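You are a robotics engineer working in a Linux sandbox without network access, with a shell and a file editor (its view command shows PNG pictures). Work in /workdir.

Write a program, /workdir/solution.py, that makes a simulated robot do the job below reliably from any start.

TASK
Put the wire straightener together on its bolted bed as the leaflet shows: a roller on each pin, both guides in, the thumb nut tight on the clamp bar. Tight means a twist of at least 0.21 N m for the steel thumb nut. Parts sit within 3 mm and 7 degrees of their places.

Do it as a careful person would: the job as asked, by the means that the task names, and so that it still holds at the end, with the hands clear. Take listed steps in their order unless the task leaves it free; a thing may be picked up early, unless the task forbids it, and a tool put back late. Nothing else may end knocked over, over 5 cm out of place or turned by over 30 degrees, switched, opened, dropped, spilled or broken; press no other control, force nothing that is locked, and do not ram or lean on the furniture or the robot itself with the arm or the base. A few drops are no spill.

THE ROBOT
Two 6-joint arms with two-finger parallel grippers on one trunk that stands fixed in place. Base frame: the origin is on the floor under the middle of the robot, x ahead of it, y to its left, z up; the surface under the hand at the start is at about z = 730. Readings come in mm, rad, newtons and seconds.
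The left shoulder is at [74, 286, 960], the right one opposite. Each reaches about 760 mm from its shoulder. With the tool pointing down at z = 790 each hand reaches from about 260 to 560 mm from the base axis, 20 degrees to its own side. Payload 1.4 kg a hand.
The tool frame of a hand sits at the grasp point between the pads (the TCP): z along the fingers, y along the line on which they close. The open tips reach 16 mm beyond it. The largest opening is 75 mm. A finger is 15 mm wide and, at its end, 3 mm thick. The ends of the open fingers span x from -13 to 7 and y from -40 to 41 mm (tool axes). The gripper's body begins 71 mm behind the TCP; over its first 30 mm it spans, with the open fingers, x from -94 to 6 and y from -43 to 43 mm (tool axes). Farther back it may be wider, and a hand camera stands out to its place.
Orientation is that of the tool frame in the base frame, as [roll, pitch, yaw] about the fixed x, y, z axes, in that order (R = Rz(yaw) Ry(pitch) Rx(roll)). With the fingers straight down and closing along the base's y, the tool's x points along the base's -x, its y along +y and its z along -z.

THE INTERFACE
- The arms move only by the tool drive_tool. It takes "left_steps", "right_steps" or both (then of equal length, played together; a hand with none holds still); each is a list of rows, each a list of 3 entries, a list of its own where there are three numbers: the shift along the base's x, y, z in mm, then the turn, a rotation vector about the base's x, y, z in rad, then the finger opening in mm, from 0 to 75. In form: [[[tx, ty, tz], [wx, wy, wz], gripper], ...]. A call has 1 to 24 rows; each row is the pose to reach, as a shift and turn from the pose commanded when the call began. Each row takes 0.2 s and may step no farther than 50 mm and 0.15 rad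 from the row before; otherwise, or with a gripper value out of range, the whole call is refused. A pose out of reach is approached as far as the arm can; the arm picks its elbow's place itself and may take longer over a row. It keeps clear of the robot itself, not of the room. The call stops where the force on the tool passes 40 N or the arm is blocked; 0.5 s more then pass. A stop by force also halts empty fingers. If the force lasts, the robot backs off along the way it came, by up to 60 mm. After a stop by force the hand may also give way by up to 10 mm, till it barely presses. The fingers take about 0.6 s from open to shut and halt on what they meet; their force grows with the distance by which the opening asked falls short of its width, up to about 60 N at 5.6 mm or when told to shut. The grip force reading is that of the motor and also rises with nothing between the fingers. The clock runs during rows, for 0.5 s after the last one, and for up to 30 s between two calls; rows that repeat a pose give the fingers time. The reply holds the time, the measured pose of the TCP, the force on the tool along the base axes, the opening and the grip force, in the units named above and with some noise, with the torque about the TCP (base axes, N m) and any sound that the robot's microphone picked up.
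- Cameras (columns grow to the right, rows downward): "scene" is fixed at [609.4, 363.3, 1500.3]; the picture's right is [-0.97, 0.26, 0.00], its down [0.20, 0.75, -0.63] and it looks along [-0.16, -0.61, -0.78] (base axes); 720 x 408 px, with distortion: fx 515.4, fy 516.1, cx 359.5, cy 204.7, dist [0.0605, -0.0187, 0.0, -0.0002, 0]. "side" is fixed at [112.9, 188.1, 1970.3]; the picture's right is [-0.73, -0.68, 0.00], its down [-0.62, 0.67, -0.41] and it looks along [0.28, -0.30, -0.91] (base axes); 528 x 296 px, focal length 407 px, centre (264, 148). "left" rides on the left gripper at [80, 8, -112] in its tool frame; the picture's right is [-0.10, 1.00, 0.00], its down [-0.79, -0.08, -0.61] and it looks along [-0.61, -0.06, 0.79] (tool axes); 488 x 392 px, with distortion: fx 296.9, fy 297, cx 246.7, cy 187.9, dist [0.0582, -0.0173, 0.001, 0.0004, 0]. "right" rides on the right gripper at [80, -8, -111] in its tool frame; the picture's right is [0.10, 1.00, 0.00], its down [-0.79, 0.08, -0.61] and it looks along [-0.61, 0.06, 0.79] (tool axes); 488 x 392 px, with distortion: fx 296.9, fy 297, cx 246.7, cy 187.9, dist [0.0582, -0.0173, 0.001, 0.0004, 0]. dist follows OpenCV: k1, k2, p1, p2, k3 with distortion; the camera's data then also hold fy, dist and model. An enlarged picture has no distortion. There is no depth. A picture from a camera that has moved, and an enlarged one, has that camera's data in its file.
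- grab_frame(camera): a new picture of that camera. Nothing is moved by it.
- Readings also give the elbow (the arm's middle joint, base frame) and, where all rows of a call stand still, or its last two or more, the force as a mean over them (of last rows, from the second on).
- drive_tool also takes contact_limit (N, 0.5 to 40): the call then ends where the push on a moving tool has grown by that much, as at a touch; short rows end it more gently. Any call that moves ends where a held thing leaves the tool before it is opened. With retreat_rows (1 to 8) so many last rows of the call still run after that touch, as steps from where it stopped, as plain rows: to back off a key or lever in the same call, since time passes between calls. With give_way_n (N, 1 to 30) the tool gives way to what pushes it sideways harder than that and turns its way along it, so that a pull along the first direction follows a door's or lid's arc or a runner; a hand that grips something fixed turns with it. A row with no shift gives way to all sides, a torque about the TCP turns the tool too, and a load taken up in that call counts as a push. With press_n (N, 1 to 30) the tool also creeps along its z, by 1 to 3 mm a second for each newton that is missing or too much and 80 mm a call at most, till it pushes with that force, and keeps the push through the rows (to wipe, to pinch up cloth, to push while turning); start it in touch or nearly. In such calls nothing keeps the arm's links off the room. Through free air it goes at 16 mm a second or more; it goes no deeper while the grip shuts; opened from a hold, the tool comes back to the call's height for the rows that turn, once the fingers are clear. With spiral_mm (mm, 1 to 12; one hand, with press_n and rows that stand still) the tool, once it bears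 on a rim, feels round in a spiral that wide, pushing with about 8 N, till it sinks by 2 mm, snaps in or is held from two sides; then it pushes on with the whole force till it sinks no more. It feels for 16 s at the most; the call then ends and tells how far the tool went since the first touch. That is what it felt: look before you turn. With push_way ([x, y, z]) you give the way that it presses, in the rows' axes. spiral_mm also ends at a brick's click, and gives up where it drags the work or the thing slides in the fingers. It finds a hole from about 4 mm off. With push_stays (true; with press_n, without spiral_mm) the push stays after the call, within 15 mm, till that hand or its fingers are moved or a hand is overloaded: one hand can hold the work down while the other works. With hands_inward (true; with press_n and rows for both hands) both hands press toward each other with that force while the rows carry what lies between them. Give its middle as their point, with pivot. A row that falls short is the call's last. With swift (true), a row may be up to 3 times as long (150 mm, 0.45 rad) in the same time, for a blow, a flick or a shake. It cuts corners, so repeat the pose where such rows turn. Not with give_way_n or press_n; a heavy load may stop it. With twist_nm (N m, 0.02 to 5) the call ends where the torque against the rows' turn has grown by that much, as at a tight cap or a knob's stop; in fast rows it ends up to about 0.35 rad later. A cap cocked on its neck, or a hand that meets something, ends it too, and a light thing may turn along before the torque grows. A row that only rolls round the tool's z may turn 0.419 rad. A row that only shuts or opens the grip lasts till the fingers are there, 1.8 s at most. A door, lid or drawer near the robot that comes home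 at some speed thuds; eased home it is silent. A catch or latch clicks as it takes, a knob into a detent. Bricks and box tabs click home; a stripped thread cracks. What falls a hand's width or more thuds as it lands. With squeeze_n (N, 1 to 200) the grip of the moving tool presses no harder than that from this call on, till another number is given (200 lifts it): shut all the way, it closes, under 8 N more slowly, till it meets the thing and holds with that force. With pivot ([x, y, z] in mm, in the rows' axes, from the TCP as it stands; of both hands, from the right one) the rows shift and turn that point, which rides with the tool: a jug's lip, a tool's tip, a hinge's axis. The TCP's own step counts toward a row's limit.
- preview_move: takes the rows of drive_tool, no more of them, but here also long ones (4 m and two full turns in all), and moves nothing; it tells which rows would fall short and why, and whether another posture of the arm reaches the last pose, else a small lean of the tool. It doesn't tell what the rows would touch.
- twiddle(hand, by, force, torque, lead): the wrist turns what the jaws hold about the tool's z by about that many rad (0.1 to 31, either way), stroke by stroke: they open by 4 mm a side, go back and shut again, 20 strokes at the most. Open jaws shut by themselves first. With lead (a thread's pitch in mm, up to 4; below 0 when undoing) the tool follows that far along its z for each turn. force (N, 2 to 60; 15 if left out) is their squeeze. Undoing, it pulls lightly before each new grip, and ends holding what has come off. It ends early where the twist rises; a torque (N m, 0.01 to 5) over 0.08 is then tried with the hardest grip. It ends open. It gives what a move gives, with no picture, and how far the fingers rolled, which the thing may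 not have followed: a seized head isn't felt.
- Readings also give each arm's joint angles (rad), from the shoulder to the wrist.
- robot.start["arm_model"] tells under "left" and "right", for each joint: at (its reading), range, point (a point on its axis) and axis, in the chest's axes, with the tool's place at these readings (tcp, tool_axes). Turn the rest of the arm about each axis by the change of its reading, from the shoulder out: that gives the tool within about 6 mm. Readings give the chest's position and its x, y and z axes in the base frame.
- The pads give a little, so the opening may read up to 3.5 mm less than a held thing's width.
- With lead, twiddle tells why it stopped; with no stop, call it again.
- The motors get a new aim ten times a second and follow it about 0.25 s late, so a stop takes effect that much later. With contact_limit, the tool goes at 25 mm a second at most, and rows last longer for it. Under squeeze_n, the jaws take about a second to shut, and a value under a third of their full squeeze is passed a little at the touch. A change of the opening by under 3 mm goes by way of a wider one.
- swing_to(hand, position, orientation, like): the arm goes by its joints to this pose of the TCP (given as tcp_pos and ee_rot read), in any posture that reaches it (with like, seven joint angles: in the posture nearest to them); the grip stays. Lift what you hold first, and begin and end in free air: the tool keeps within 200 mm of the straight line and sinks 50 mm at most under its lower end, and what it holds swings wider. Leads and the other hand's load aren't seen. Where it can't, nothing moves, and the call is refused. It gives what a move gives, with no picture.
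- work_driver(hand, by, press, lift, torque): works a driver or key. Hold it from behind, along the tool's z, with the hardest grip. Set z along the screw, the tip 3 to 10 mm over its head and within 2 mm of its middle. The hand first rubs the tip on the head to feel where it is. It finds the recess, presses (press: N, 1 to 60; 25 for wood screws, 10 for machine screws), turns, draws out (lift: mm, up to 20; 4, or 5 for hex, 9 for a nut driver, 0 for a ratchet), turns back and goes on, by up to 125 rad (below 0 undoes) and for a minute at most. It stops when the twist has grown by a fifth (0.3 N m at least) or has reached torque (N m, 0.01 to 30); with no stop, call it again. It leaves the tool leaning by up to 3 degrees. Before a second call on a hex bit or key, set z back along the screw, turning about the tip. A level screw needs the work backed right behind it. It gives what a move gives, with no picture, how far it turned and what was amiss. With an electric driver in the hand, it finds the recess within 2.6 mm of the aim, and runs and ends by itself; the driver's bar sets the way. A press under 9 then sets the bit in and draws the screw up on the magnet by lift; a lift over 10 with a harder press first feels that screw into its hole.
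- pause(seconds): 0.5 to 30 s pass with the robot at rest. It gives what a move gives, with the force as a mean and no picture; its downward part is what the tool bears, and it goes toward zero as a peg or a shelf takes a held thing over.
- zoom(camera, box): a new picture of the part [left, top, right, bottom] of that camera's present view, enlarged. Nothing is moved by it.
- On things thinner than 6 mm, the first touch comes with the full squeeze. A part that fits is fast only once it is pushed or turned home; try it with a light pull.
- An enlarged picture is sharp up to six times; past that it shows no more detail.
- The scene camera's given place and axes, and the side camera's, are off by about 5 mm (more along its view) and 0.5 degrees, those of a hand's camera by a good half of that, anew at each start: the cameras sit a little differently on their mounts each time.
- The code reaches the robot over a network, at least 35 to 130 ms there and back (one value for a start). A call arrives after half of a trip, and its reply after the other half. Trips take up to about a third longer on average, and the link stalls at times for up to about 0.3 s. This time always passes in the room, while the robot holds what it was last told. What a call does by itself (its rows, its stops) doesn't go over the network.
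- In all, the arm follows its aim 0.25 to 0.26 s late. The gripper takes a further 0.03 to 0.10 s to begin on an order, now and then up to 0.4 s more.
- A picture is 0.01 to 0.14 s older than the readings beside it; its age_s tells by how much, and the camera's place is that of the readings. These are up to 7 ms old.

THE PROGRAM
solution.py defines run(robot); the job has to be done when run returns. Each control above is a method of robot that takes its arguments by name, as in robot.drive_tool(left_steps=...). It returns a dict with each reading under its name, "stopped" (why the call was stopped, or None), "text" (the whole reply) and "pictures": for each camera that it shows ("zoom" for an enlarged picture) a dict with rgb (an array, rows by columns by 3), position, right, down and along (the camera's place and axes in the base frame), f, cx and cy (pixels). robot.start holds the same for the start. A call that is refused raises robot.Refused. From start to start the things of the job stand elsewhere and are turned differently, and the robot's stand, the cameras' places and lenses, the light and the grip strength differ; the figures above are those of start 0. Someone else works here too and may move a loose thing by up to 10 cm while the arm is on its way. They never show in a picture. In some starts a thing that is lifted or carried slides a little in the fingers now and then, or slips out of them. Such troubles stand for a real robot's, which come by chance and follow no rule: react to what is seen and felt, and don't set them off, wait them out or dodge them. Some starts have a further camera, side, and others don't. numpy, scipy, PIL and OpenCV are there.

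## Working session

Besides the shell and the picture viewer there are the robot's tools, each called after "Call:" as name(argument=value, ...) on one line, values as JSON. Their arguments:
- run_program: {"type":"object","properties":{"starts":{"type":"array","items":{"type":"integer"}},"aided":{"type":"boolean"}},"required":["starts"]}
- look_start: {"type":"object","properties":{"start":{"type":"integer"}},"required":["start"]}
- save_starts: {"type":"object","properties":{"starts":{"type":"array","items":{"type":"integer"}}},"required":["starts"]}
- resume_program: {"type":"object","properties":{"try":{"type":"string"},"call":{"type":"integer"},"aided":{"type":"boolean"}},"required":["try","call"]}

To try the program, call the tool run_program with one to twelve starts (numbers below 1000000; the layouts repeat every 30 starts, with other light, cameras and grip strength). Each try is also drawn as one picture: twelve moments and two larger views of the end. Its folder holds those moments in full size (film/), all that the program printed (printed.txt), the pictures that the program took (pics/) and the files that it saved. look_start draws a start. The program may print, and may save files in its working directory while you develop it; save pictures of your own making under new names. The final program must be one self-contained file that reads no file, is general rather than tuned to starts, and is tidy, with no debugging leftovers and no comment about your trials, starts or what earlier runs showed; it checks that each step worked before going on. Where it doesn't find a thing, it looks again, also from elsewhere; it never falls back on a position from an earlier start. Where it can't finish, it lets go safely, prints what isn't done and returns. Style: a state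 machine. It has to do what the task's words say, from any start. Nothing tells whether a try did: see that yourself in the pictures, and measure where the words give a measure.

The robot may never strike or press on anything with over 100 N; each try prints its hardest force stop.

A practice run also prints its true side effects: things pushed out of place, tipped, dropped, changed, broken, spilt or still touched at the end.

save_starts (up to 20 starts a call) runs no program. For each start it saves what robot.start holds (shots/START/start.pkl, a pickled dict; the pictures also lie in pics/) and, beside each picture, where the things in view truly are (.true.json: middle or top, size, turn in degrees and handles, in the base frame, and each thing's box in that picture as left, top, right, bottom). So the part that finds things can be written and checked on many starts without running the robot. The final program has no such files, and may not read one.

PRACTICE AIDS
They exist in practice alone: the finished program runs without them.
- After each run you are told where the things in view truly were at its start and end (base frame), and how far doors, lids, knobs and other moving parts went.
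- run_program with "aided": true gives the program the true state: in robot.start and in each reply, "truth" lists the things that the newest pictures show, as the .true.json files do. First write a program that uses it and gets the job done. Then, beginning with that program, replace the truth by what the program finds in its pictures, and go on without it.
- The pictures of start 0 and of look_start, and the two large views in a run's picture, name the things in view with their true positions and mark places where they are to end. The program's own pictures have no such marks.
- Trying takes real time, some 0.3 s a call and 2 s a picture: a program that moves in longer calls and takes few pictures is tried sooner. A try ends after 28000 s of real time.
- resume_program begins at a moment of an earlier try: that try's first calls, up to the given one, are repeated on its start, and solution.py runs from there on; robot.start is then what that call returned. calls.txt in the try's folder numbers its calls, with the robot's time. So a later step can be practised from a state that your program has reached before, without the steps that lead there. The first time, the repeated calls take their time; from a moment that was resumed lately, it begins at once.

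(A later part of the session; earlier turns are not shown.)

View /tmp/a.png

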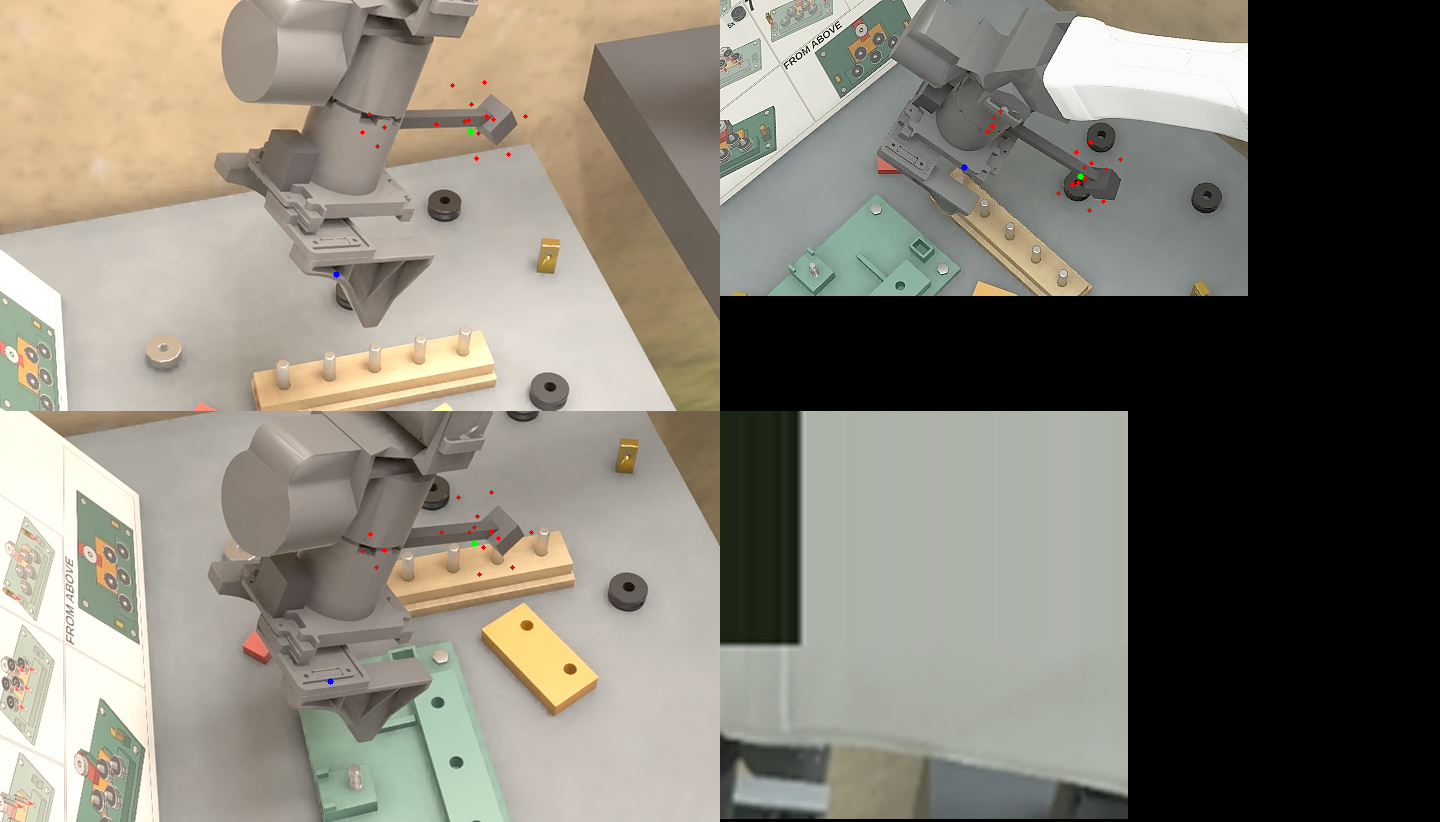

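```bash
cd /workdir; ls; wc -l src/*.py lib.py; cat src/p1_geometry.py src/p2_things.py
```

```text
dev
pics
runs
shots
solution.py
src
start0
   21 src/lib.py
  196 src/p1_geometry.py
  153 src/p2_things.py
  203 src/p3_vision.py
  214 src/p4_finding.py
  241 src/p5_arm.py
  166 src/p6_planning.py
 1194 total
"""Puts the wire straightener together on its bolted bed.

All places are kept in the bed's frame: origin under the middle of the plate, x toward the
stud, y to the left, z up from the table; lengths are in mm and angles in rad. The scene camera
finds the bed and the parts. Each arm is calibrated against the bed with its own camera, which
then guides every grasp and every fit. A state machine works through the leaflet's steps.
"""
import copy
import itertools
from dataclasses import dataclass, field

import cv2
import numpy as np
from scipy.ndimage import maximum_filter
from scipy.optimize import least_squares
from scipy.spatial import ConvexHull
from scipy.spatial.transform import Rotation

DEG = np.pi / 180
X, Y, Z = np.eye(3)
inv, norm = np.linalg.inv, np.linalg.norm


# ---------------------------------------------------------------------------- rigid motions

def pose_of(rotation=None, position=(0, 0, 0)):
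    pose = np.eye(4)
    if rotation is not None:
        pose[:3, :3] = rotation
    pose[:3, 3] = position
    return pose


def shift(*position):
    return pose_of(None, np.hstack(position))


def about(axis, angles):
    """Turns about a unit axis through the origin, one 4 x 4 matrix for each angle."""
    angles = np.asarray(angles, float)[..., None, None]
    cross = np.zeros((4, 4))
    cross[:3, :3] = np.cross(np.eye(3), axis)
    return np.eye(4) + np.sin(angles) * cross + (1 - np.cos(angles)) * (cross @ cross)


def apply(pose, points):
    return np.asarray(points, float) @ pose[:3, :3].T + pose[:3, 3]


def motion(twist, pivot=(0, 0, 0)):
    """The motion that shifts the pivot by twist[:3] and turns about it by twist[3:]."""
    rotation = Rotation.from_rotvec(twist[3:]).as_matrix()
    return pose_of(rotation, pivot - rotation @ pivot + twist[:3])


def twist_of(move, pivot=(0, 0, 0)):
    return np.r_[apply(move, pivot) - pivot, Rotation.from_matrix(move[:3, :3]).as_rotvec()]


def between(start, end):
    """Shift and rotation vector that take one pose to another."""
    return twist_of(end @ inv(start), start[:3, 3])


def yaw_of(pose):
    return np.arctan2(pose[1, 0], pose[0, 0])


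def wrap(angle, period=2 * np.pi):
    return (angle + period / 2) % period - period / 2


def spread(xy, z, tilt, yaw):
    """How far a pose may be off, as six standard deviations (angles given in degrees)."""
    return np.array([xy, xy, z, tilt * DEG, tilt * DEG, yaw * DEG])


# ---------------------------------------------------------------------------- shapes

class Solid:
    """A convex body, by its corners and its face planes."""

    def __init__(self, corners, planes=None):
        self.corners = np.asarray(corners, float)
        if planes is None:
            planes = np.unique(ConvexHull(self.corners).equations.round(5), axis=0)
        self.planes = planes

    def moved(self, pose):
        return Solid(apply(pose, self.corners), self.planes @ inv(pose))

    def distance(self, points):
        return (points @ self.planes[:, :3].T + self.planes[:, 3]).max(-1)

    def skin(self, step):
        """Points about one step apart all over the surface."""
        found = []
        for triangle in self.corners[ConvexHull(self.corners).simplices]:
            n = int(np.ceil(norm(triangle - triangle[[1, 2, 0]], axis=1).max() / step * 2))
            shares = [(i, j, n - i - j) for i in range(n + 1) for j in range(n + 1 - i)]
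            found.append(np.array(shares) / n @ triangle)
        kept = list(self.corners)
        for point in np.vstack(found):
            if norm(np.array(kept) - point, axis=1).min() > step * 0.85:
                kept.append(point)
        return np.array(kept)


def cuboid(xs, ys, zs):
    return Solid(list(itertools.product(xs, ys, zs)))


def polygon(radius, sides, x=0, y=0):
    angles = (np.arange(sides) + 0.5) * 2 * np.pi / sides
    return np.c_[x + radius * np.cos(angles), y + radius * np.sin(angles)]


def prism(outline, zs):
    return Solid([(x, y, z) for x, y in outline for z in zs])


def hidden(eye, points, solids, slack=0.12):
    """Which of the points lie behind or inside one of the solids, seen from the eye."""
    if not solids or not len(points):
        return np.zeros(len(points), bool)
    planes = np.vstack([solid.planes for solid in solids])
    starts = np.cumsum([0] + [len(solid.planes) for solid in solids[:-1]])
    here = points @ planes[:, :3].T + planes[:, 3] + slack
    change = planes[:, :3] @ eye + planes[:, 3] + slack - here
    crossing = -here / np.where(abs(change) < 1e-9, 1e-9, change)
    enter = np.maximum.reduceat(np.where(change <= -1e-9, crossing, 0), starts, axis=1)
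    leave = np.minimum.reduceat(np.where(change > -1e-9, crossing, 1), starts, axis=1)
    return (leave > np.maximum(enter, 0)).any(1)


class Shape:
    """The edges and the solids of a rigid thing, in its own frame."""

    def __init__(self, step):
        self.step = step
        self.samples = np.empty((0, 6))     # point and tangent
        self.rounds = []                    # cylinders, whose outline depends on the eye
        self.solids = []

    def sampled(self, start, end):
        start, way = np.array(start, float), np.subtract(end, start)
        n = max(2, round(norm(way) / self.step))
        shares = (np.arange(n)[:, None] + 0.5) / n
        return np.c_[start + shares * way, np.tile(way / norm(way), (n, 1))]

    def line(self, *corners):
        for start, end in zip(corners, corners[1:]):
            self.samples = np.vstack([self.samples, self.sampled(start, end)])

    def loop(self, outline, z):
        self.line(*[(x, y, z) for x, y in [*outline, outline[0]]])

    def ring(self, x, y, z, radius, pose=np.eye(4), density=1.5):
        ways = polygon(1, round(density * 2 * np.pi * radius / self.step))
        points = np.c_[(x, y) + radius * ways, np.full(len(ways), z)]
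        tangents = np.c_[-ways[:, 1], ways[:, 0], np.zeros(len(ways))]
        rows = np.c_[apply(pose, points), tangents @ pose[:3, :3].T]
        self.samples = np.vstack([self.samples, rows])

    def prism(self, outline, low, high):
        self.loop(outline, low)
        self.loop(outline, high)
        for x, y in outline:
            self.line((x, y, low), (x, y, high))
        self.solids.append(prism(outline, (low, high)))

    def box(self, xs, ys, zs):
        self.prism([(xs[0], ys[0]), (xs[1], ys[0]), (xs[1], ys[1]), (xs[0], ys[1])], *zs)

    def cylinder(self, x, y, low, high, radius, chamfer=0.0):
        self.rounds.append((x, y, low + chamfer, high - chamfer, radius))
        levels = [(low, radius - chamfer), (low + chamfer, radius),
                  (high - chamfer, radius), (high, radius - chamfer)]
        for z, r in sorted(set(levels)):
            self.ring(x, y, z, r, density=1)
        self.solids.append(Solid([(*p, z) for z, r in levels for p in polygon(r, 24, x, y)]))

    def edges(self, eye):
        """The edge samples that the thing itself does not hide from the eye."""
        rows = [self.samples]
        for x, y, low, high, radius in self.rounds:
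            toward = np.arctan2(eye[1] - y, eye[0] - x)
            half = np.arccos(radius / max(radius, np.hypot(eye[0] - x, eye[1] - y)))
            for angle in (toward - half, toward + half):
                foot = (x + radius * np.cos(angle), y + radius * np.sin(angle))
                rows.append(self.sampled((*foot, low), (*foot, high)))
        rows = np.vstack(rows)
        return rows[~hidden(eye, rows[:, :3], self.solids)]

    def placed(self, pose):
        return [solid.moved(pose) for solid in self.solids]


# ---------------------------------------------------------------------------- the things

TABLE_HEIGHT = 730
PLATE_TOP, RAIL_TOP, STUD_TOP, PIN_TOP = 8, 24, 50.4, 50
RAIL_HOLES = [(-36.6, y) for y in (0, -52, 52)]
BLOCK_HOLES = [(x, -10) for x in (-26, 26)]
SOCKETS = [(-21.7, y) for y in (-99.1, 99.1)]
STUD = (38, 0)
RACK_HOLES = [(0, y) for y in (-76, -38, 0, 38, 76)]


def bed_shape():
    bed = Shape(2.5)
    bed.box((-65, 65), (-115, 115), (0, PLATE_TOP))
    bed.box((-56, -20), (-78, 78), (PLATE_TOP, RAIL_TOP))
    bed.box((26, 64.2), (-15.2, 15.2), (PLATE_TOP, 23.8))
    for x, y in RAIL_HOLES:
        bed.ring(x, y, RAIL_TOP, 5.2, density=2)
    for side in (-1, 1):
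        bed.box((55.4, 64.1), (11.8 * side, 15.3 * side), (23.8, 31))
        bed.box((-18, 24.7), (46 * side, 51.3 * side), (PLATE_TOP, 15.7))
    for x, y in SOCKETS:
        bed.box((x - 11, x + 11), (y - 8.1, y + 8.1), (PLATE_TOP, 24.2))
        bed.loop((x, y) + np.array([(-1, -1), (1, -1), (1, 1), (-1, 1)]) * (8.4, 5.4), 24.2)
    bed.cylinder(*STUD, 20, STUD_TOP, 4, 1)
    return bed


def slab_shape(size, holes, radius, step):
    slab = Shape(step)
    half = np.array(size) / 2
    slab.box(*np.c_[-half, half])
    for (x, y), z in itertools.product(holes, (-half[2], half[2])):
        slab.ring(x, y, z, radius, density=2)
    return slab


def guide_shape():
    guide = slab_shape((10, 16, 36), [], 0, 0.8)
    for x in (-5, 5):
        guide.ring(0, 0, 0, 2.2, shift(x, 0, 5) @ about(Y, np.pi / 2))
    return guide


def nut_shape():
    nut = Shape(1)
    nut.cylinder(0, 0, -7.5, 7.5, 15)
    for z in (-7.5, 7.5):
        nut.ring(0, 0, z, 4)
    return nut


def roller_shape():
    roller = Shape(1)
    roller.cylinder(0, 0, -7, 7, 16)
    for z in (-7, 7):
        roller.ring(0, 0, z, 5.3)
    return roller


def pin_shape():
    pin = Shape(0.7)
    pin.cylinder(0, 0, -21, 21, 5, 1.2)
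    return pin


def rack_shape():
    rack = Shape(3)
    rack.box((-24, 24), (-100, 100), (-13, -1))
    rack.box((-18, 18), (-98, 98), (-1, 13))
    return rack


def reel_shape():
    reel = Shape(2)
    reel.cylinder(0, 0, -10, 10, 25)
    return reel


@dataclass(eq=False)
class Kind:
    """A kind of thing. Its frame lies in its middle, with z up when it stands."""
    name: str
    count: int
    shape: Shape
    size: tuple
    colour: str
    turns: int = 1              # how many turns about z leave it the same; 0 for a round thing
    bite: float = 0             # how far below its top the fingertips grip it

    @property
    def height(self):
        return self.size[2]


BED = bed_shape()
BLOCK = Kind("slide block", 1, slab_shape((90, 44, 16), BLOCK_HOLES, 5.3, 1.5),
             (90, 44, 16), "yellow", 1, 6)
BAR = Kind("clamp bar", 1, slab_shape((22, 50, 12), [(0, 0)], 4.6, 1), (22, 50, 12), "red", 2, 8.5)
NUT = Kind("thumb nut", 1, nut_shape(), (30, 30, 15), "grey", 0, 11)
PIN = Kind("pin", 5, pin_shape(), (10, 10, 42), "grey", 0, 14)
ROLLER = Kind("roller", 5, roller_shape(), (32, 32, 14), "black", 0, 10.5)
GUIDE = Kind("guide", 2, guide_shape(), (10, 16, 36), "yellow", 2, 14)
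RACK = Kind("pin rack", 1, rack_shape(), (48, 200, 26), "yellow", 2)
REEL = Kind("reel", 2, reel_shape(), (50, 50, 20), "bright", 0)


@dataclass(eq=False)
class Thing:
    kind: Kind
    pose: np.ndarray
    score: float = 1.0
    seat: object = None         # its place on the bed, once it is fitted

    @property
    def at(self):
        return self.pose[:3, 3]

    def solids(self):
        return self.kind.shape.placed(self.pose)


# The hand, in its tool frame. A finger is given by levels along z: its back edge (x), and how
# far its inner and its outer face lie from the plane in which the two fingers meet.
FINGER_FRONT = 6.9
FINGER_LEVELS = [(17.2, -4.4, 0, 1.63), (-12.45, -27.6, 0.24, 7.1), (-30, -44.8, 1.85, 14.4),
                 (-52, -68, 3, 24.5), (-71, -92, 3, 24.5)]
FINGER = [Solid([(x, y, z) for z, back, *ys in pair for x in (FINGER_FRONT, back) for y in ys])
          for pair in zip(FINGER_LEVELS, FINGER_LEVELS[1:])]
HAND_BODY = [cuboid((-94, 12), (-50, 50), (-90, -68)),
             prism(polygon(32, 8, -44, 0), (-200, -90))]
CAMERA_BODY = [cuboid((-14, 80), (-8, 8), (-128, -114)), cuboid((70, 102), (-22, 22), (-135, -104))]


def hand_solids(opening):
    fingers = [Solid(solid.corners * (1, side, 1) + (0, side * opening / 2, 0))
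               for solid in FINGER for side in (-1, 1)]
    return fingers + HAND_BODY


def finger_outline(opening):
    """The edges of the fingers that stand out against what lies beyond them."""
    outline = Shape(1)
    for side in (-1, 1):
        half = side * opening / 2
        front = [(FINGER_FRONT, half + side * outer, z) for z, _, _, outer in FINGER_LEVELS[:3]]
        back = [(x, half + side * inner, z) for z, x, inner, _ in FINGER_LEVELS[:3]]
        outline.line(*front)
        outline.line(*back)
        outline.line(front[0], back[0])
    return outlinewc: lib.py: No such file or directory
```

```bash
cd /workdir; cat src/p3_vision.py src/p4_finding.py
```

```text
# ---------------------------------------------------------------------------- pictures

class View:
    """A picture with its camera's pose, and the solids that may stand in its way."""

    def __init__(self, picture):
        self.rgb = picture["rgb"]
        self.size = np.array(self.rgb.shape[1::-1])
        self.focal = np.array([picture["f"], picture.get("fy", picture["f"])])
        self.centre = np.array([picture["cx"], picture["cy"]])
        self.lens = picture.get("dist", (0, 0))[:2]
        axes = np.transpose([picture[name] for name in ("right", "down", "along")])
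        self.read_pose = pose_of(Rotation.from_matrix(axes).as_matrix(), picture["position"])
        self.pose = self.read_pose
        self.screens = []
        self.table = np.ones(3)
        self.soft = softened(self.rgb)

    def excerpt(self, point, radius, scale):
        """The part of the picture round a point, at no more than so many pixels to the mm."""
        part = copy.copy(self)
        factor = min(1, scale / self.scale(point))
        half = int(radius * self.scale(point) * factor) + 4
        corner = self.project(point) * factor - half
        smooth = cv2.GaussianBlur(self.rgb, (0, 0), max(0.1, 0.45 / factor - 0.3))
        part.rgb = cv2.warpAffine(smooth, np.c_[np.eye(2) * factor, -corner], (2 * half, 2 * half),
                                  borderMode=cv2.BORDER_REPLICATE)
        part.size, part.soft = np.array([2 * half, 2 * half]), softened(part.rgb)
        part.focal, part.centre = self.focal * factor, self.centre * factor - corner
        return part

    def seen_from(self, frame):
        """The same view, with its places given in another frame."""
        other = copy.copy(self)
        other.pose = inv(frame) @ self.pose
        other.screens = [solid.moved(inv(frame)) for solid in self.screens]
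        return other

    @property
    def eye(self):
        return self.pose[:3, 3]

    def bulge(self, flat):
        square = np.minimum((flat ** 2).sum(-1, keepdims=True), 2)
        return 1 + square * (self.lens[0] + square * self.lens[1])

    def project(self, points):
        local = apply(inv(self.pose), points)
        flat = local[..., :2] / np.maximum(local[..., 2:], 1)
        return self.centre + self.focal * flat * self.bulge(flat)

    def ground(self, pixels, height=0):
        """Where the rays of these pixels come down to a height."""
        bent = (np.asarray(pixels) - self.centre) / self.focal
        flat = bent / self.bulge(bent / self.bulge(bent))
        rays = flat @ self.pose[:3, :2].T + self.pose[:3, 2]
        return self.eye + rays * (height - self.eye[2]) / np.minimum(rays[..., 2:], -1e-3)

    def inside(self, pixels, rim=3):
        return ((pixels > rim) & (pixels < self.size - 1 - rim)).all(-1)

    def scale(self, point):
        """Pixels to the millimetre at a point."""
        return self.focal[0] / max(10, (point - self.eye) @ self.pose[:3, 2])

    def box_round(self, points, most=6):
        """The box for an enlarged picture that shows all of these points."""
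        pixels = self.project(points)
        low, high = pixels.min(0), pixels.max(0)
        half = self.size / 2 * np.clip(((high - low) / self.size).max(), 1 / most, 1)
        middle = np.clip((low + high) / 2, half, self.size - half)
        return [int(round(value)) for value in (*(middle - half), *(middle + half))]

    def outline(self, shape, pose, most=500):
        """A shape's visible edge points, their pixels and normals, and the share that shows."""
        rows = shape.edges(apply(inv(pose), self.eye))
        rows = rows[::max(1, len(rows) // most)]
        points = apply(pose, rows[:, :3])
        pixels = self.project(points)
        ways = self.project(points + 0.1 * rows[:, 3:] @ pose[:3, :3].T) - pixels
        normals = np.c_[-ways[:, 1], ways[:, 0]] / (norm(ways, axis=1, keepdims=True) + 1e-9)
        seen = self.inside(pixels)
        seen[seen] = ~hidden(self.eye, points[seen], self.screens)
        return points[seen], pixels[seen], normals[seen], seen.mean()

    def edges_near(self, pixels, normals, reach):
        """Offsets along each normal at which the picture changes most, and how clearly."""
        offsets = np.arange(-reach - 1, reach + 1.01, 0.5)
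        across = pixels[:, None] + offsets[:, None] * normals[:, None]
        along = np.c_[-normals[:, 1], normals[:, 0]][:, None]
        lines = [sample(self.soft, across + step * along, cv2.INTER_CUBIC) for step in (-1.5, 0, 1.5)]
        profile = sum(lines) / 3
        change = norm(profile[:, 2:] - profile[:, :-2], axis=2) / np.sqrt(3)
        askew = norm(lines[2] - lines[0], axis=2)[:, 2:-2] / np.sqrt(3) / 3
        before, here, after = change[:, :-2], change[:, 1:-1], change[:, 2:]
        fine = np.clip((before - after) / np.minimum(before - 2 * here + after, -1e-9), -1, 1)
        peak = np.where((here >= before) & (here > after), here, 0) ** 2
        clarity = peak / (peak + 0.012 ** 2) / (1 + (askew / (0.35 * here + 1e-6)) ** 4)
        return offsets[2:-2] + fine / 4, clarity

    def edge_maps(self, blur):
        """For eight directions, how much more the picture changes that way than the others."""
        dx, dy = (cv2.Sobel(self.soft, -1, *order) for order in ((1, 0), (0, 1)))
        maps = np.array([np.minimum(norm(dx * np.cos(a) + dy * np.sin(a), axis=2), 0.35)
                         for a in np.arange(8) * np.pi / 8], "f4")
        return np.array([cv2.GaussianBlur(m, (0, 0), blur) for m in maps - maps.mean(0)])


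def softened(rgb):
    return cv2.GaussianBlur(np.sqrt(rgb.astype("f4") / 255), (0, 0), 0.8)


def sample(image, pixels, how=cv2.INTER_LINEAR):
    pixels = np.asarray(pixels, "f4")
    return cv2.remap(image, pixels[..., 0], pixels[..., 1], how, borderMode=cv2.BORDER_REPLICATE)


@dataclass
class Fit:
    pose: np.ndarray
    support: float = 0.0        # the share of the visible edges that the picture bears out
    shown: float = 0.0          # the share of the edges that are in sight
    doubt: np.ndarray = field(default_factory=lambda: np.full(6, np.inf))


def fit(view, shape, guess, doubt, widths=(3, 2, 1.4, 1, 0.7), start=None, pivot=None):
    """Draws a shape's edges onto those of the picture. The pose is held to the guess as firmly
    as the doubt (about the pivot) asks, and the search narrows through the widths (pixels)."""
    pose = guess if start is None else start
    anchor = guess[:3, 3] if pivot is None else pivot
    result = Fit(pose)
    for width in widths:
        points, pixels, normals, shown = view.outline(shape, pose)
        if len(points) < 12:
            return Fit(pose)
        offsets, clarity = view.edges_near(pixels, normals, np.ceil(3 * width))
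        pivot = apply(pose @ inv(guess), anchor)
        local = apply(inv(view.pose), points)
        pull = np.c_[normals, -(normals * local[:, :2]).sum(1) / local[:, 2]]
        pull = (pull * view.focal[0] / local[:, 2:]) @ view.pose[:3, :3].T
        slopes = np.c_[pull, np.cross(points - pivot, pull)]
        strayed, step = twist_of(pose @ inv(guess), anchor), np.zeros(6)
        for _ in range(4):
            misses = (slopes @ step)[:, None] - offsets
            shares = clarity * np.exp(-0.5 * (misses / width) ** 2)
            total = shares.sum(1)
            trust = total / (total + 0.15)
            weights = trust * min(1, 80 / len(points)) / max(0.7, width / 2) ** 2
            miss = (shares * misses).sum(1) / (total + 1e-9)
            stiffness = slopes.T @ (slopes * weights[:, None]) + np.diag(doubt ** -2.0)
            step -= np.linalg.solve(stiffness,
                                    slopes.T @ (weights * miss) + (strayed + step) / doubt ** 2)
        pose = motion(step, pivot) @ pose
        result = Fit(pose, trust.mean(), shown, np.sqrt(np.diag(inv(stiffness))))
    return result


def slide_scores(view, maps, shape, pose, reach):
    """How well a shape's edges match when the picture of it slides by up to reach pixels."""
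    _, pixels, normals, _ = view.outline(shape, pose, 200)
    sectors = np.round(np.arctan2(normals[:, 1], normals[:, 0]) / np.pi * 8).astype(int) % 8
    scores = np.zeros((2 * reach + 1, 2 * reach + 1), "f4")
    for (u, v), sector in zip(pixels.round().astype(int), sectors):
        scores += maps[sector, v:v + 2 * reach + 1, u:u + 2 * reach + 1]
    return scores / max(20, len(pixels))


def best_slides(view, maps, shape, poses, reach, count):
    """The best few distinct matches, as (score, pose, slide in pixels), among sliding poses."""
    maps = np.pad(maps, ((0, 0), (reach, reach), (reach, reach)))
    found = []
    for pose in poses:
        scores = slide_scores(view, maps, shape, pose, reach)
        rows, columns = np.nonzero(scores == maximum_filter(scores, 9))
        for i in np.argsort(-scores[rows, columns])[:count]:
            found.append((scores[rows[i], columns[i]], pose, np.array([columns[i], rows[i]]) - reach))
    kept = []
    for score, pose, slide in sorted(found, key=lambda match: -match[0]):
        if len(kept) < count and not any(
                norm(slide - near) < 4 and norm(between(pose, like)[3:]) < 14 * DEG
                for _, like, near in kept):
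            kept.append((score, pose, slide))
    return kept


def find_camera(view, doubt, wide=False):
    """Corrects the view's pose by the edges of the bed, if they bear it out; gives the fit."""
    starts = [np.eye(4)]
    if wide:
        sight = -view.eye
        poses = [motion(np.r_[sight * farther, sight / norm(sight) * roll * DEG])
                 for roll in range(-6, 7, 2) for farther in (-0.04, 0, 0.04)]
        for _, pose, slide in best_slides(view, view.edge_maps(2), BED, poses, 55, 2):
            starts.append(shift(view.pose[:3, :2] @ slide / view.scale(np.zeros(3))) @ pose)
    blur = max(3.0, view.scale(np.zeros(3)) * min(doubt[0], 1.2))
    widths = [*np.geomspace(blur, 2, 3), 1.4, 1, 0.7]
    best = max((fit(view, BED, np.eye(4), doubt, widths, start, view.eye) for start in starts),
               key=lambda found: found.support)
    if best.support > 0.5:
        view.pose = inv(best.pose) @ view.pose
    return best


# ---------------------------------------------------------------------------- finding things

def grid(xs, ys, step, height=0):
    """Points of a level grid, with x along the first index."""
    x, y = np.meshgrid(np.arange(*xs, step), np.arange(*ys, step), indexing="ij")
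    return np.stack([x, y, np.full(x.shape, height)], -1).astype(float)


def ramp(values, low, high):
    return np.clip((values - low) / (high - low), 0, 1)


def likeness(colour, rgb, table):
    """How much, from 0 to 1, pixels look like a colour, taking the table for a middle grey."""
    red, green, blue = np.moveaxis(np.log((rgb + 6.0) / (table + 6.0)), -1, 0)
    light, warmth = (red + green + blue) / 3, red - blue
    tint = np.hypot(red - green, green - blue)
    if colour == "table":
        return ramp(tint, 0.16, 0.08) * ramp(light, -0.85, -0.65)
    if colour == "green":
        return ramp(green - (red + blue) / 2, 0.08, 0.16) * ramp(green - red, 0.05, 0.15)
    if colour == "black":
        return ramp(light, -0.2, -0.7) * ramp(tint, 0.5, 0.3)
    if colour == "grey":
        return ramp(tint, 0.45, 0.25) * ramp(light, -1.1, -0.7)
    if colour == "red":
        return ramp(red - green, 0.25, 0.45) * ramp(red - 2 * green + blue, 0.05, 0.3)
    if colour == "yellow":
        return ramp(warmth, 0.12, 0.3) * ramp(green - blue, 0.08, 0.2)
    return ramp(tint, 0.12, 0.25)


def find_bed(view):
    """The bed's pose in the frame that the view's pose is given in, by its colour and edges."""
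    step = 4
    points = grid((100, 900), (-600, 600), step, TABLE_HEIGHT + 14)
    pixels = view.project(points)
    colours, seen = sample(view.rgb, pixels), view.inside(pixels)
    near = seen & (norm(points[..., :2] - (450, 0), axis=-1) < 300)
    green = (likeness("green", colours, np.median(colours[near], 0)) * seen).astype("f4")
    cells, best = grid((-160, 161), (-160, 161), step), (-np.inf,)
    for yaw in np.arange(0, 180, 4) * DEG:
        beyond = (abs(apply(about(Z, -yaw), cells)[..., :2]) - (65, 115)).max(-1)
        match = cv2.filter2D(green, -1, (beyond < 0) - 1.5 * ((beyond > 8) & (beyond < 22)))
        if match.max() > best[0]:
            best = match.max(), points[np.unravel_index(match.argmax(), match.shape)], yaw
    _, centre, yaw = best
    poses = [shift(centre[:2], TABLE_HEIGHT) @ about(Z, yaw + (half + nudge) * DEG)
             for half in (0, 180) for nudge in (-4, -2, 0, 2, 4)]
    fits = [fit(view, BED, slid(view, pose, slide), spread(10, 6, 0.5, 3), (2, 1.4, 1, 0.7))
            for _, pose, slide in best_slides(view, view.edge_maps(1), BED, poses, 12, 4)]
    return max(fits, key=lambda found: found.support)


def slid(view, pose, slide):
    """The pose, moved over the table so that its picture slides by so many pixels."""
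    centre = pose[:3, 3]
    return shift(view.ground(view.project(centre) + slide, centre[2]) - centre) @ pose


def tile_boxes(view, points):
    """Overlapping boxes for enlarged pictures that together show these points in detail."""
    pixels = view.project(points)
    pixels = pixels[view.inside(pixels)]
    size = view.size / np.clip(1.3 / view.scale(np.zeros(3)), 2, 4)
    low, high = pixels.min(0), np.maximum(pixels.max(0) - size, pixels.min(0))
    overlap = 60 * view.scale(np.zeros(3))
    counts = np.ceil((high - low) / (size - overlap)).astype(int) + 1
    corners = itertools.product(*[np.linspace(*ends) for ends in zip(low, high, counts)])
    corners = [np.minimum(corner, view.size - size) for corner in corners]
    return [[int(value) for value in (*corner, *(corner + size))] for corner in corners
            if (abs(pixels - corner - size / 2) < size / 2 - overlap / 3).all(1).any()]


def table_colour(view, things=()):
    """The colour of the bare table in a picture."""
    pixels = grid((4, view.size[0] - 4), (4, view.size[1] - 4), 12)[..., :2].reshape(-1, 2)
    points = view.ground(pixels)
    bare = (abs(points[:, :2] - (-70, -40)) < (235, 350)).all(1)
    solids = [BED.solids[0], *view.screens, *[s for thing in things for s in thing.solids()]]
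    bare[bare] = ~hidden(view.eye, points[bare] + 0.5 * Z, solids)
    colours = sample(cv2.blur(view.rgb, (3, 3)), pixels[None, bare | (bare.sum() < 20)])[0]
    colours = colours.astype(float)
    hues = np.log(colours[:, [0, 2]] + 6) - np.log(colours[:, 1:2] + 6)
    plain = norm(hues, axis=1) < 0.35
    common = np.median(hues[plain | ~plain.any()], 0)
    apart = norm(hues - common, axis=1)
    return np.median(colours[apart <= np.quantile(apart, 0.4)], 0)


def colours_of(view, kind, pose):
    """Colours that a picture has inside a thing's outline, and just outside it."""
    corners = view.project(np.vstack([solid.corners for solid in kind.shape.placed(pose)]))
    hull = cv2.convexHull(corners.astype("f4"))[:, 0]
    rim = np.vstack([hull + share * (np.roll(hull, 1, 0) - hull) for share in (0, 0.33, 0.67)])
    middle = view.project(pose[:3, 3])
    outward = (rim - middle) / norm(rim - middle, axis=1, keepdims=True)
    for pixels in (np.vstack([middle + part * (rim - middle) for part in (0.4, 0.6, 0.8)]),
                   rim + outward * (2 + 4 * view.scale(pose[:3, 3]))):
        seen = view.inside(pixels) & ~hidden(view.eye, view.ground(pixels, pose[2, 3]), view.screens)
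        yield sample(view.rgb, pixels[None])[0, seen] if seen.any() else view.table[None]


def colour_match(view, kind, pose):
    """How well a thing's colour fills its outline, less how much it spills beyond it."""
    within, beyond = (likeness(kind.colour, colours, view.table).mean()
                      for colours in colours_of(view, kind, pose))
    if kind.colour == "grey":
        return within
    return min(1, within * (2 if kind.colour == "black" else 1)) - 0.6 * beyond


def standing(kind, x, y, yaw=0.0):
    return shift(x, y, kind.height / 2) @ about(Z, yaw)


def rated(view, kind, found):
    """A fit as a thing, scored by its edges and its colour."""
    score = found.support * ramp(colour_match(view, kind, found.pose), -0.2, 0.7)
    return Thing(kind, found.pose, score * ramp(found.shown, 0.2, 0.7))


def locate(view, kind, poses, radius, doubt, tries=4):
    """The best match for a thing within a radius of any of these poses, which share a place."""
    centre, extent = poses[0][:3, 3], norm(kind.size) / 2
    coarse = view.excerpt(centre, extent + radius, min(1.5, 32 / extent))
    reach = int(radius * coarse.scale(centre)) + 2
    blur = max(2, 1.5 * view.scale(centre) / coarse.scale(centre))
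    widths = (*np.geomspace(blur, 1.4, 3), 1, 0.7)
    matches = best_slides(coarse, coarse.edge_maps(1.2), kind.shape, poses, reach, tries)
    found = [rated(view, kind, fit(view, kind.shape, slid(coarse, pose, slide), doubt, widths))
             for _, pose, slide in matches]
    return max(found, key=lambda thing: thing.score)


def roller_or_nut(view, thing):
    """Tells the two discs apart, by their bores and by how dark their sides are."""
    roller, nut = (fit(view, kind.shape, thing.pose, spread(5, 1, 0.2, 5)) for kind in (ROLLER, NUT))
    within, _ = colours_of(view, ROLLER, roller.pose)
    light = np.quantile(np.log((within + 6.0) / (view.table + 6.0)).mean(1), 0.15)
    if (roller.support - nut.support + 0.06) / 0.04 - (light + 1.05) / 0.3 > 0:
        return rated(view, ROLLER, roller)
    return rated(view, NUT, nut)


def any_yaw(kind, x, y):
    yaws = np.arange(0, 360 / kind.turns, 6) * DEG if kind.turns else [0]
    return [standing(kind, x, y, yaw) for yaw in yaws]


def likely_places(view, kind, free, count):
    """Places where a picture has a patch of about this kind's size and colour."""
    step = 2
    points = grid(*WORK_AREA, step, kind.height * 0.6)
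    pixels = view.project(points)
    seen = view.inside(pixels)
    image = likeness(kind.colour, view.rgb, view.table)
    if kind.colour == "grey":
        slope = np.hypot(*[cv2.Sobel(view.soft.mean(2), -1, *way) for way in ((1, 0), (0, 1))])
        image = image * ramp(slope, 0.04, 0.2)
    patch = sample(image.astype("f4"), pixels) * seen
    width = np.sqrt(kind.size[0] * kind.size[1]) / 2.5 / step
    patch = cv2.GaussianBlur(patch, (0, 0), width) - cv2.GaussianBlur(patch, (0, 0), 2.2 * width)
    peaks = (patch == maximum_filter(patch, int(3 * width))) & (patch > 0.04) & seen
    places = points[peaks][np.argsort(-patch[peaks])]
    return places[free(places)][:count]


WORK_AREA = ((-330, 250), (-470, 400))


def off_bed(points):
    return (abs(points[:, :2]) > (62, 112)).any(1)


def detect(view, kinds):
    """All things of these kinds that seem to stand on the table in a picture."""
    found = []
    for kind in kinds:
        for x, y, _ in likely_places(view, kind, off_bed, kind.count + 3):
            radius = 8 + max(kind.size) / 5
            thing = locate(view, kind, any_yaw(kind, x, y), radius, spread(5, 0.7, 0.2, 15))
            found.append(roller_or_nut(view, thing) if kind in (ROLLER, NUT) else thing)
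    return found


def overlap(one, other):
    """Whether two things would take up the same piece of table."""
    return any(solid.distance(np.array([*b.at[:2], 3])) < min(b.kind.size[:2]) / 2 - 4
               for a, b in ((one, other), (other, one)) for solid in a.solids())


def sift(found, least):
    """The best of the finds, as many as there are of each kind and none on top of another."""
    kept = []
    for thing in sorted(found, key=lambda t: -t.score):
        enough = sum(other.kind is thing.kind for other in kept) >= thing.kind.count
        if thing.score > least and not enough and not any(overlap(thing, other) for other in kept):
            kept.append(thing)
    return kept


def table_edges(view):
    """The x of the table's near edge and the y of its right edge, where the wall stands."""
    step = 3
    points = grid((-450, 120), (-600, 200), step)
    pixels = view.project(points)
    bare = (likeness("table", sample(view.rgb, pixels), view.table) - 0.45) * view.inside(pixels)
    xs, ys = points[:, 0, 0], points[0, :, 1]
    near = xs[np.cumsum(bare[::-1, ys > -330].mean(1))[::-1].argmax()]
    right = ys[np.cumsum(bare[xs > -230, ::-1].mean(0))[::-1].argmax()]
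    return min(near, -150), min(right, -250)
```

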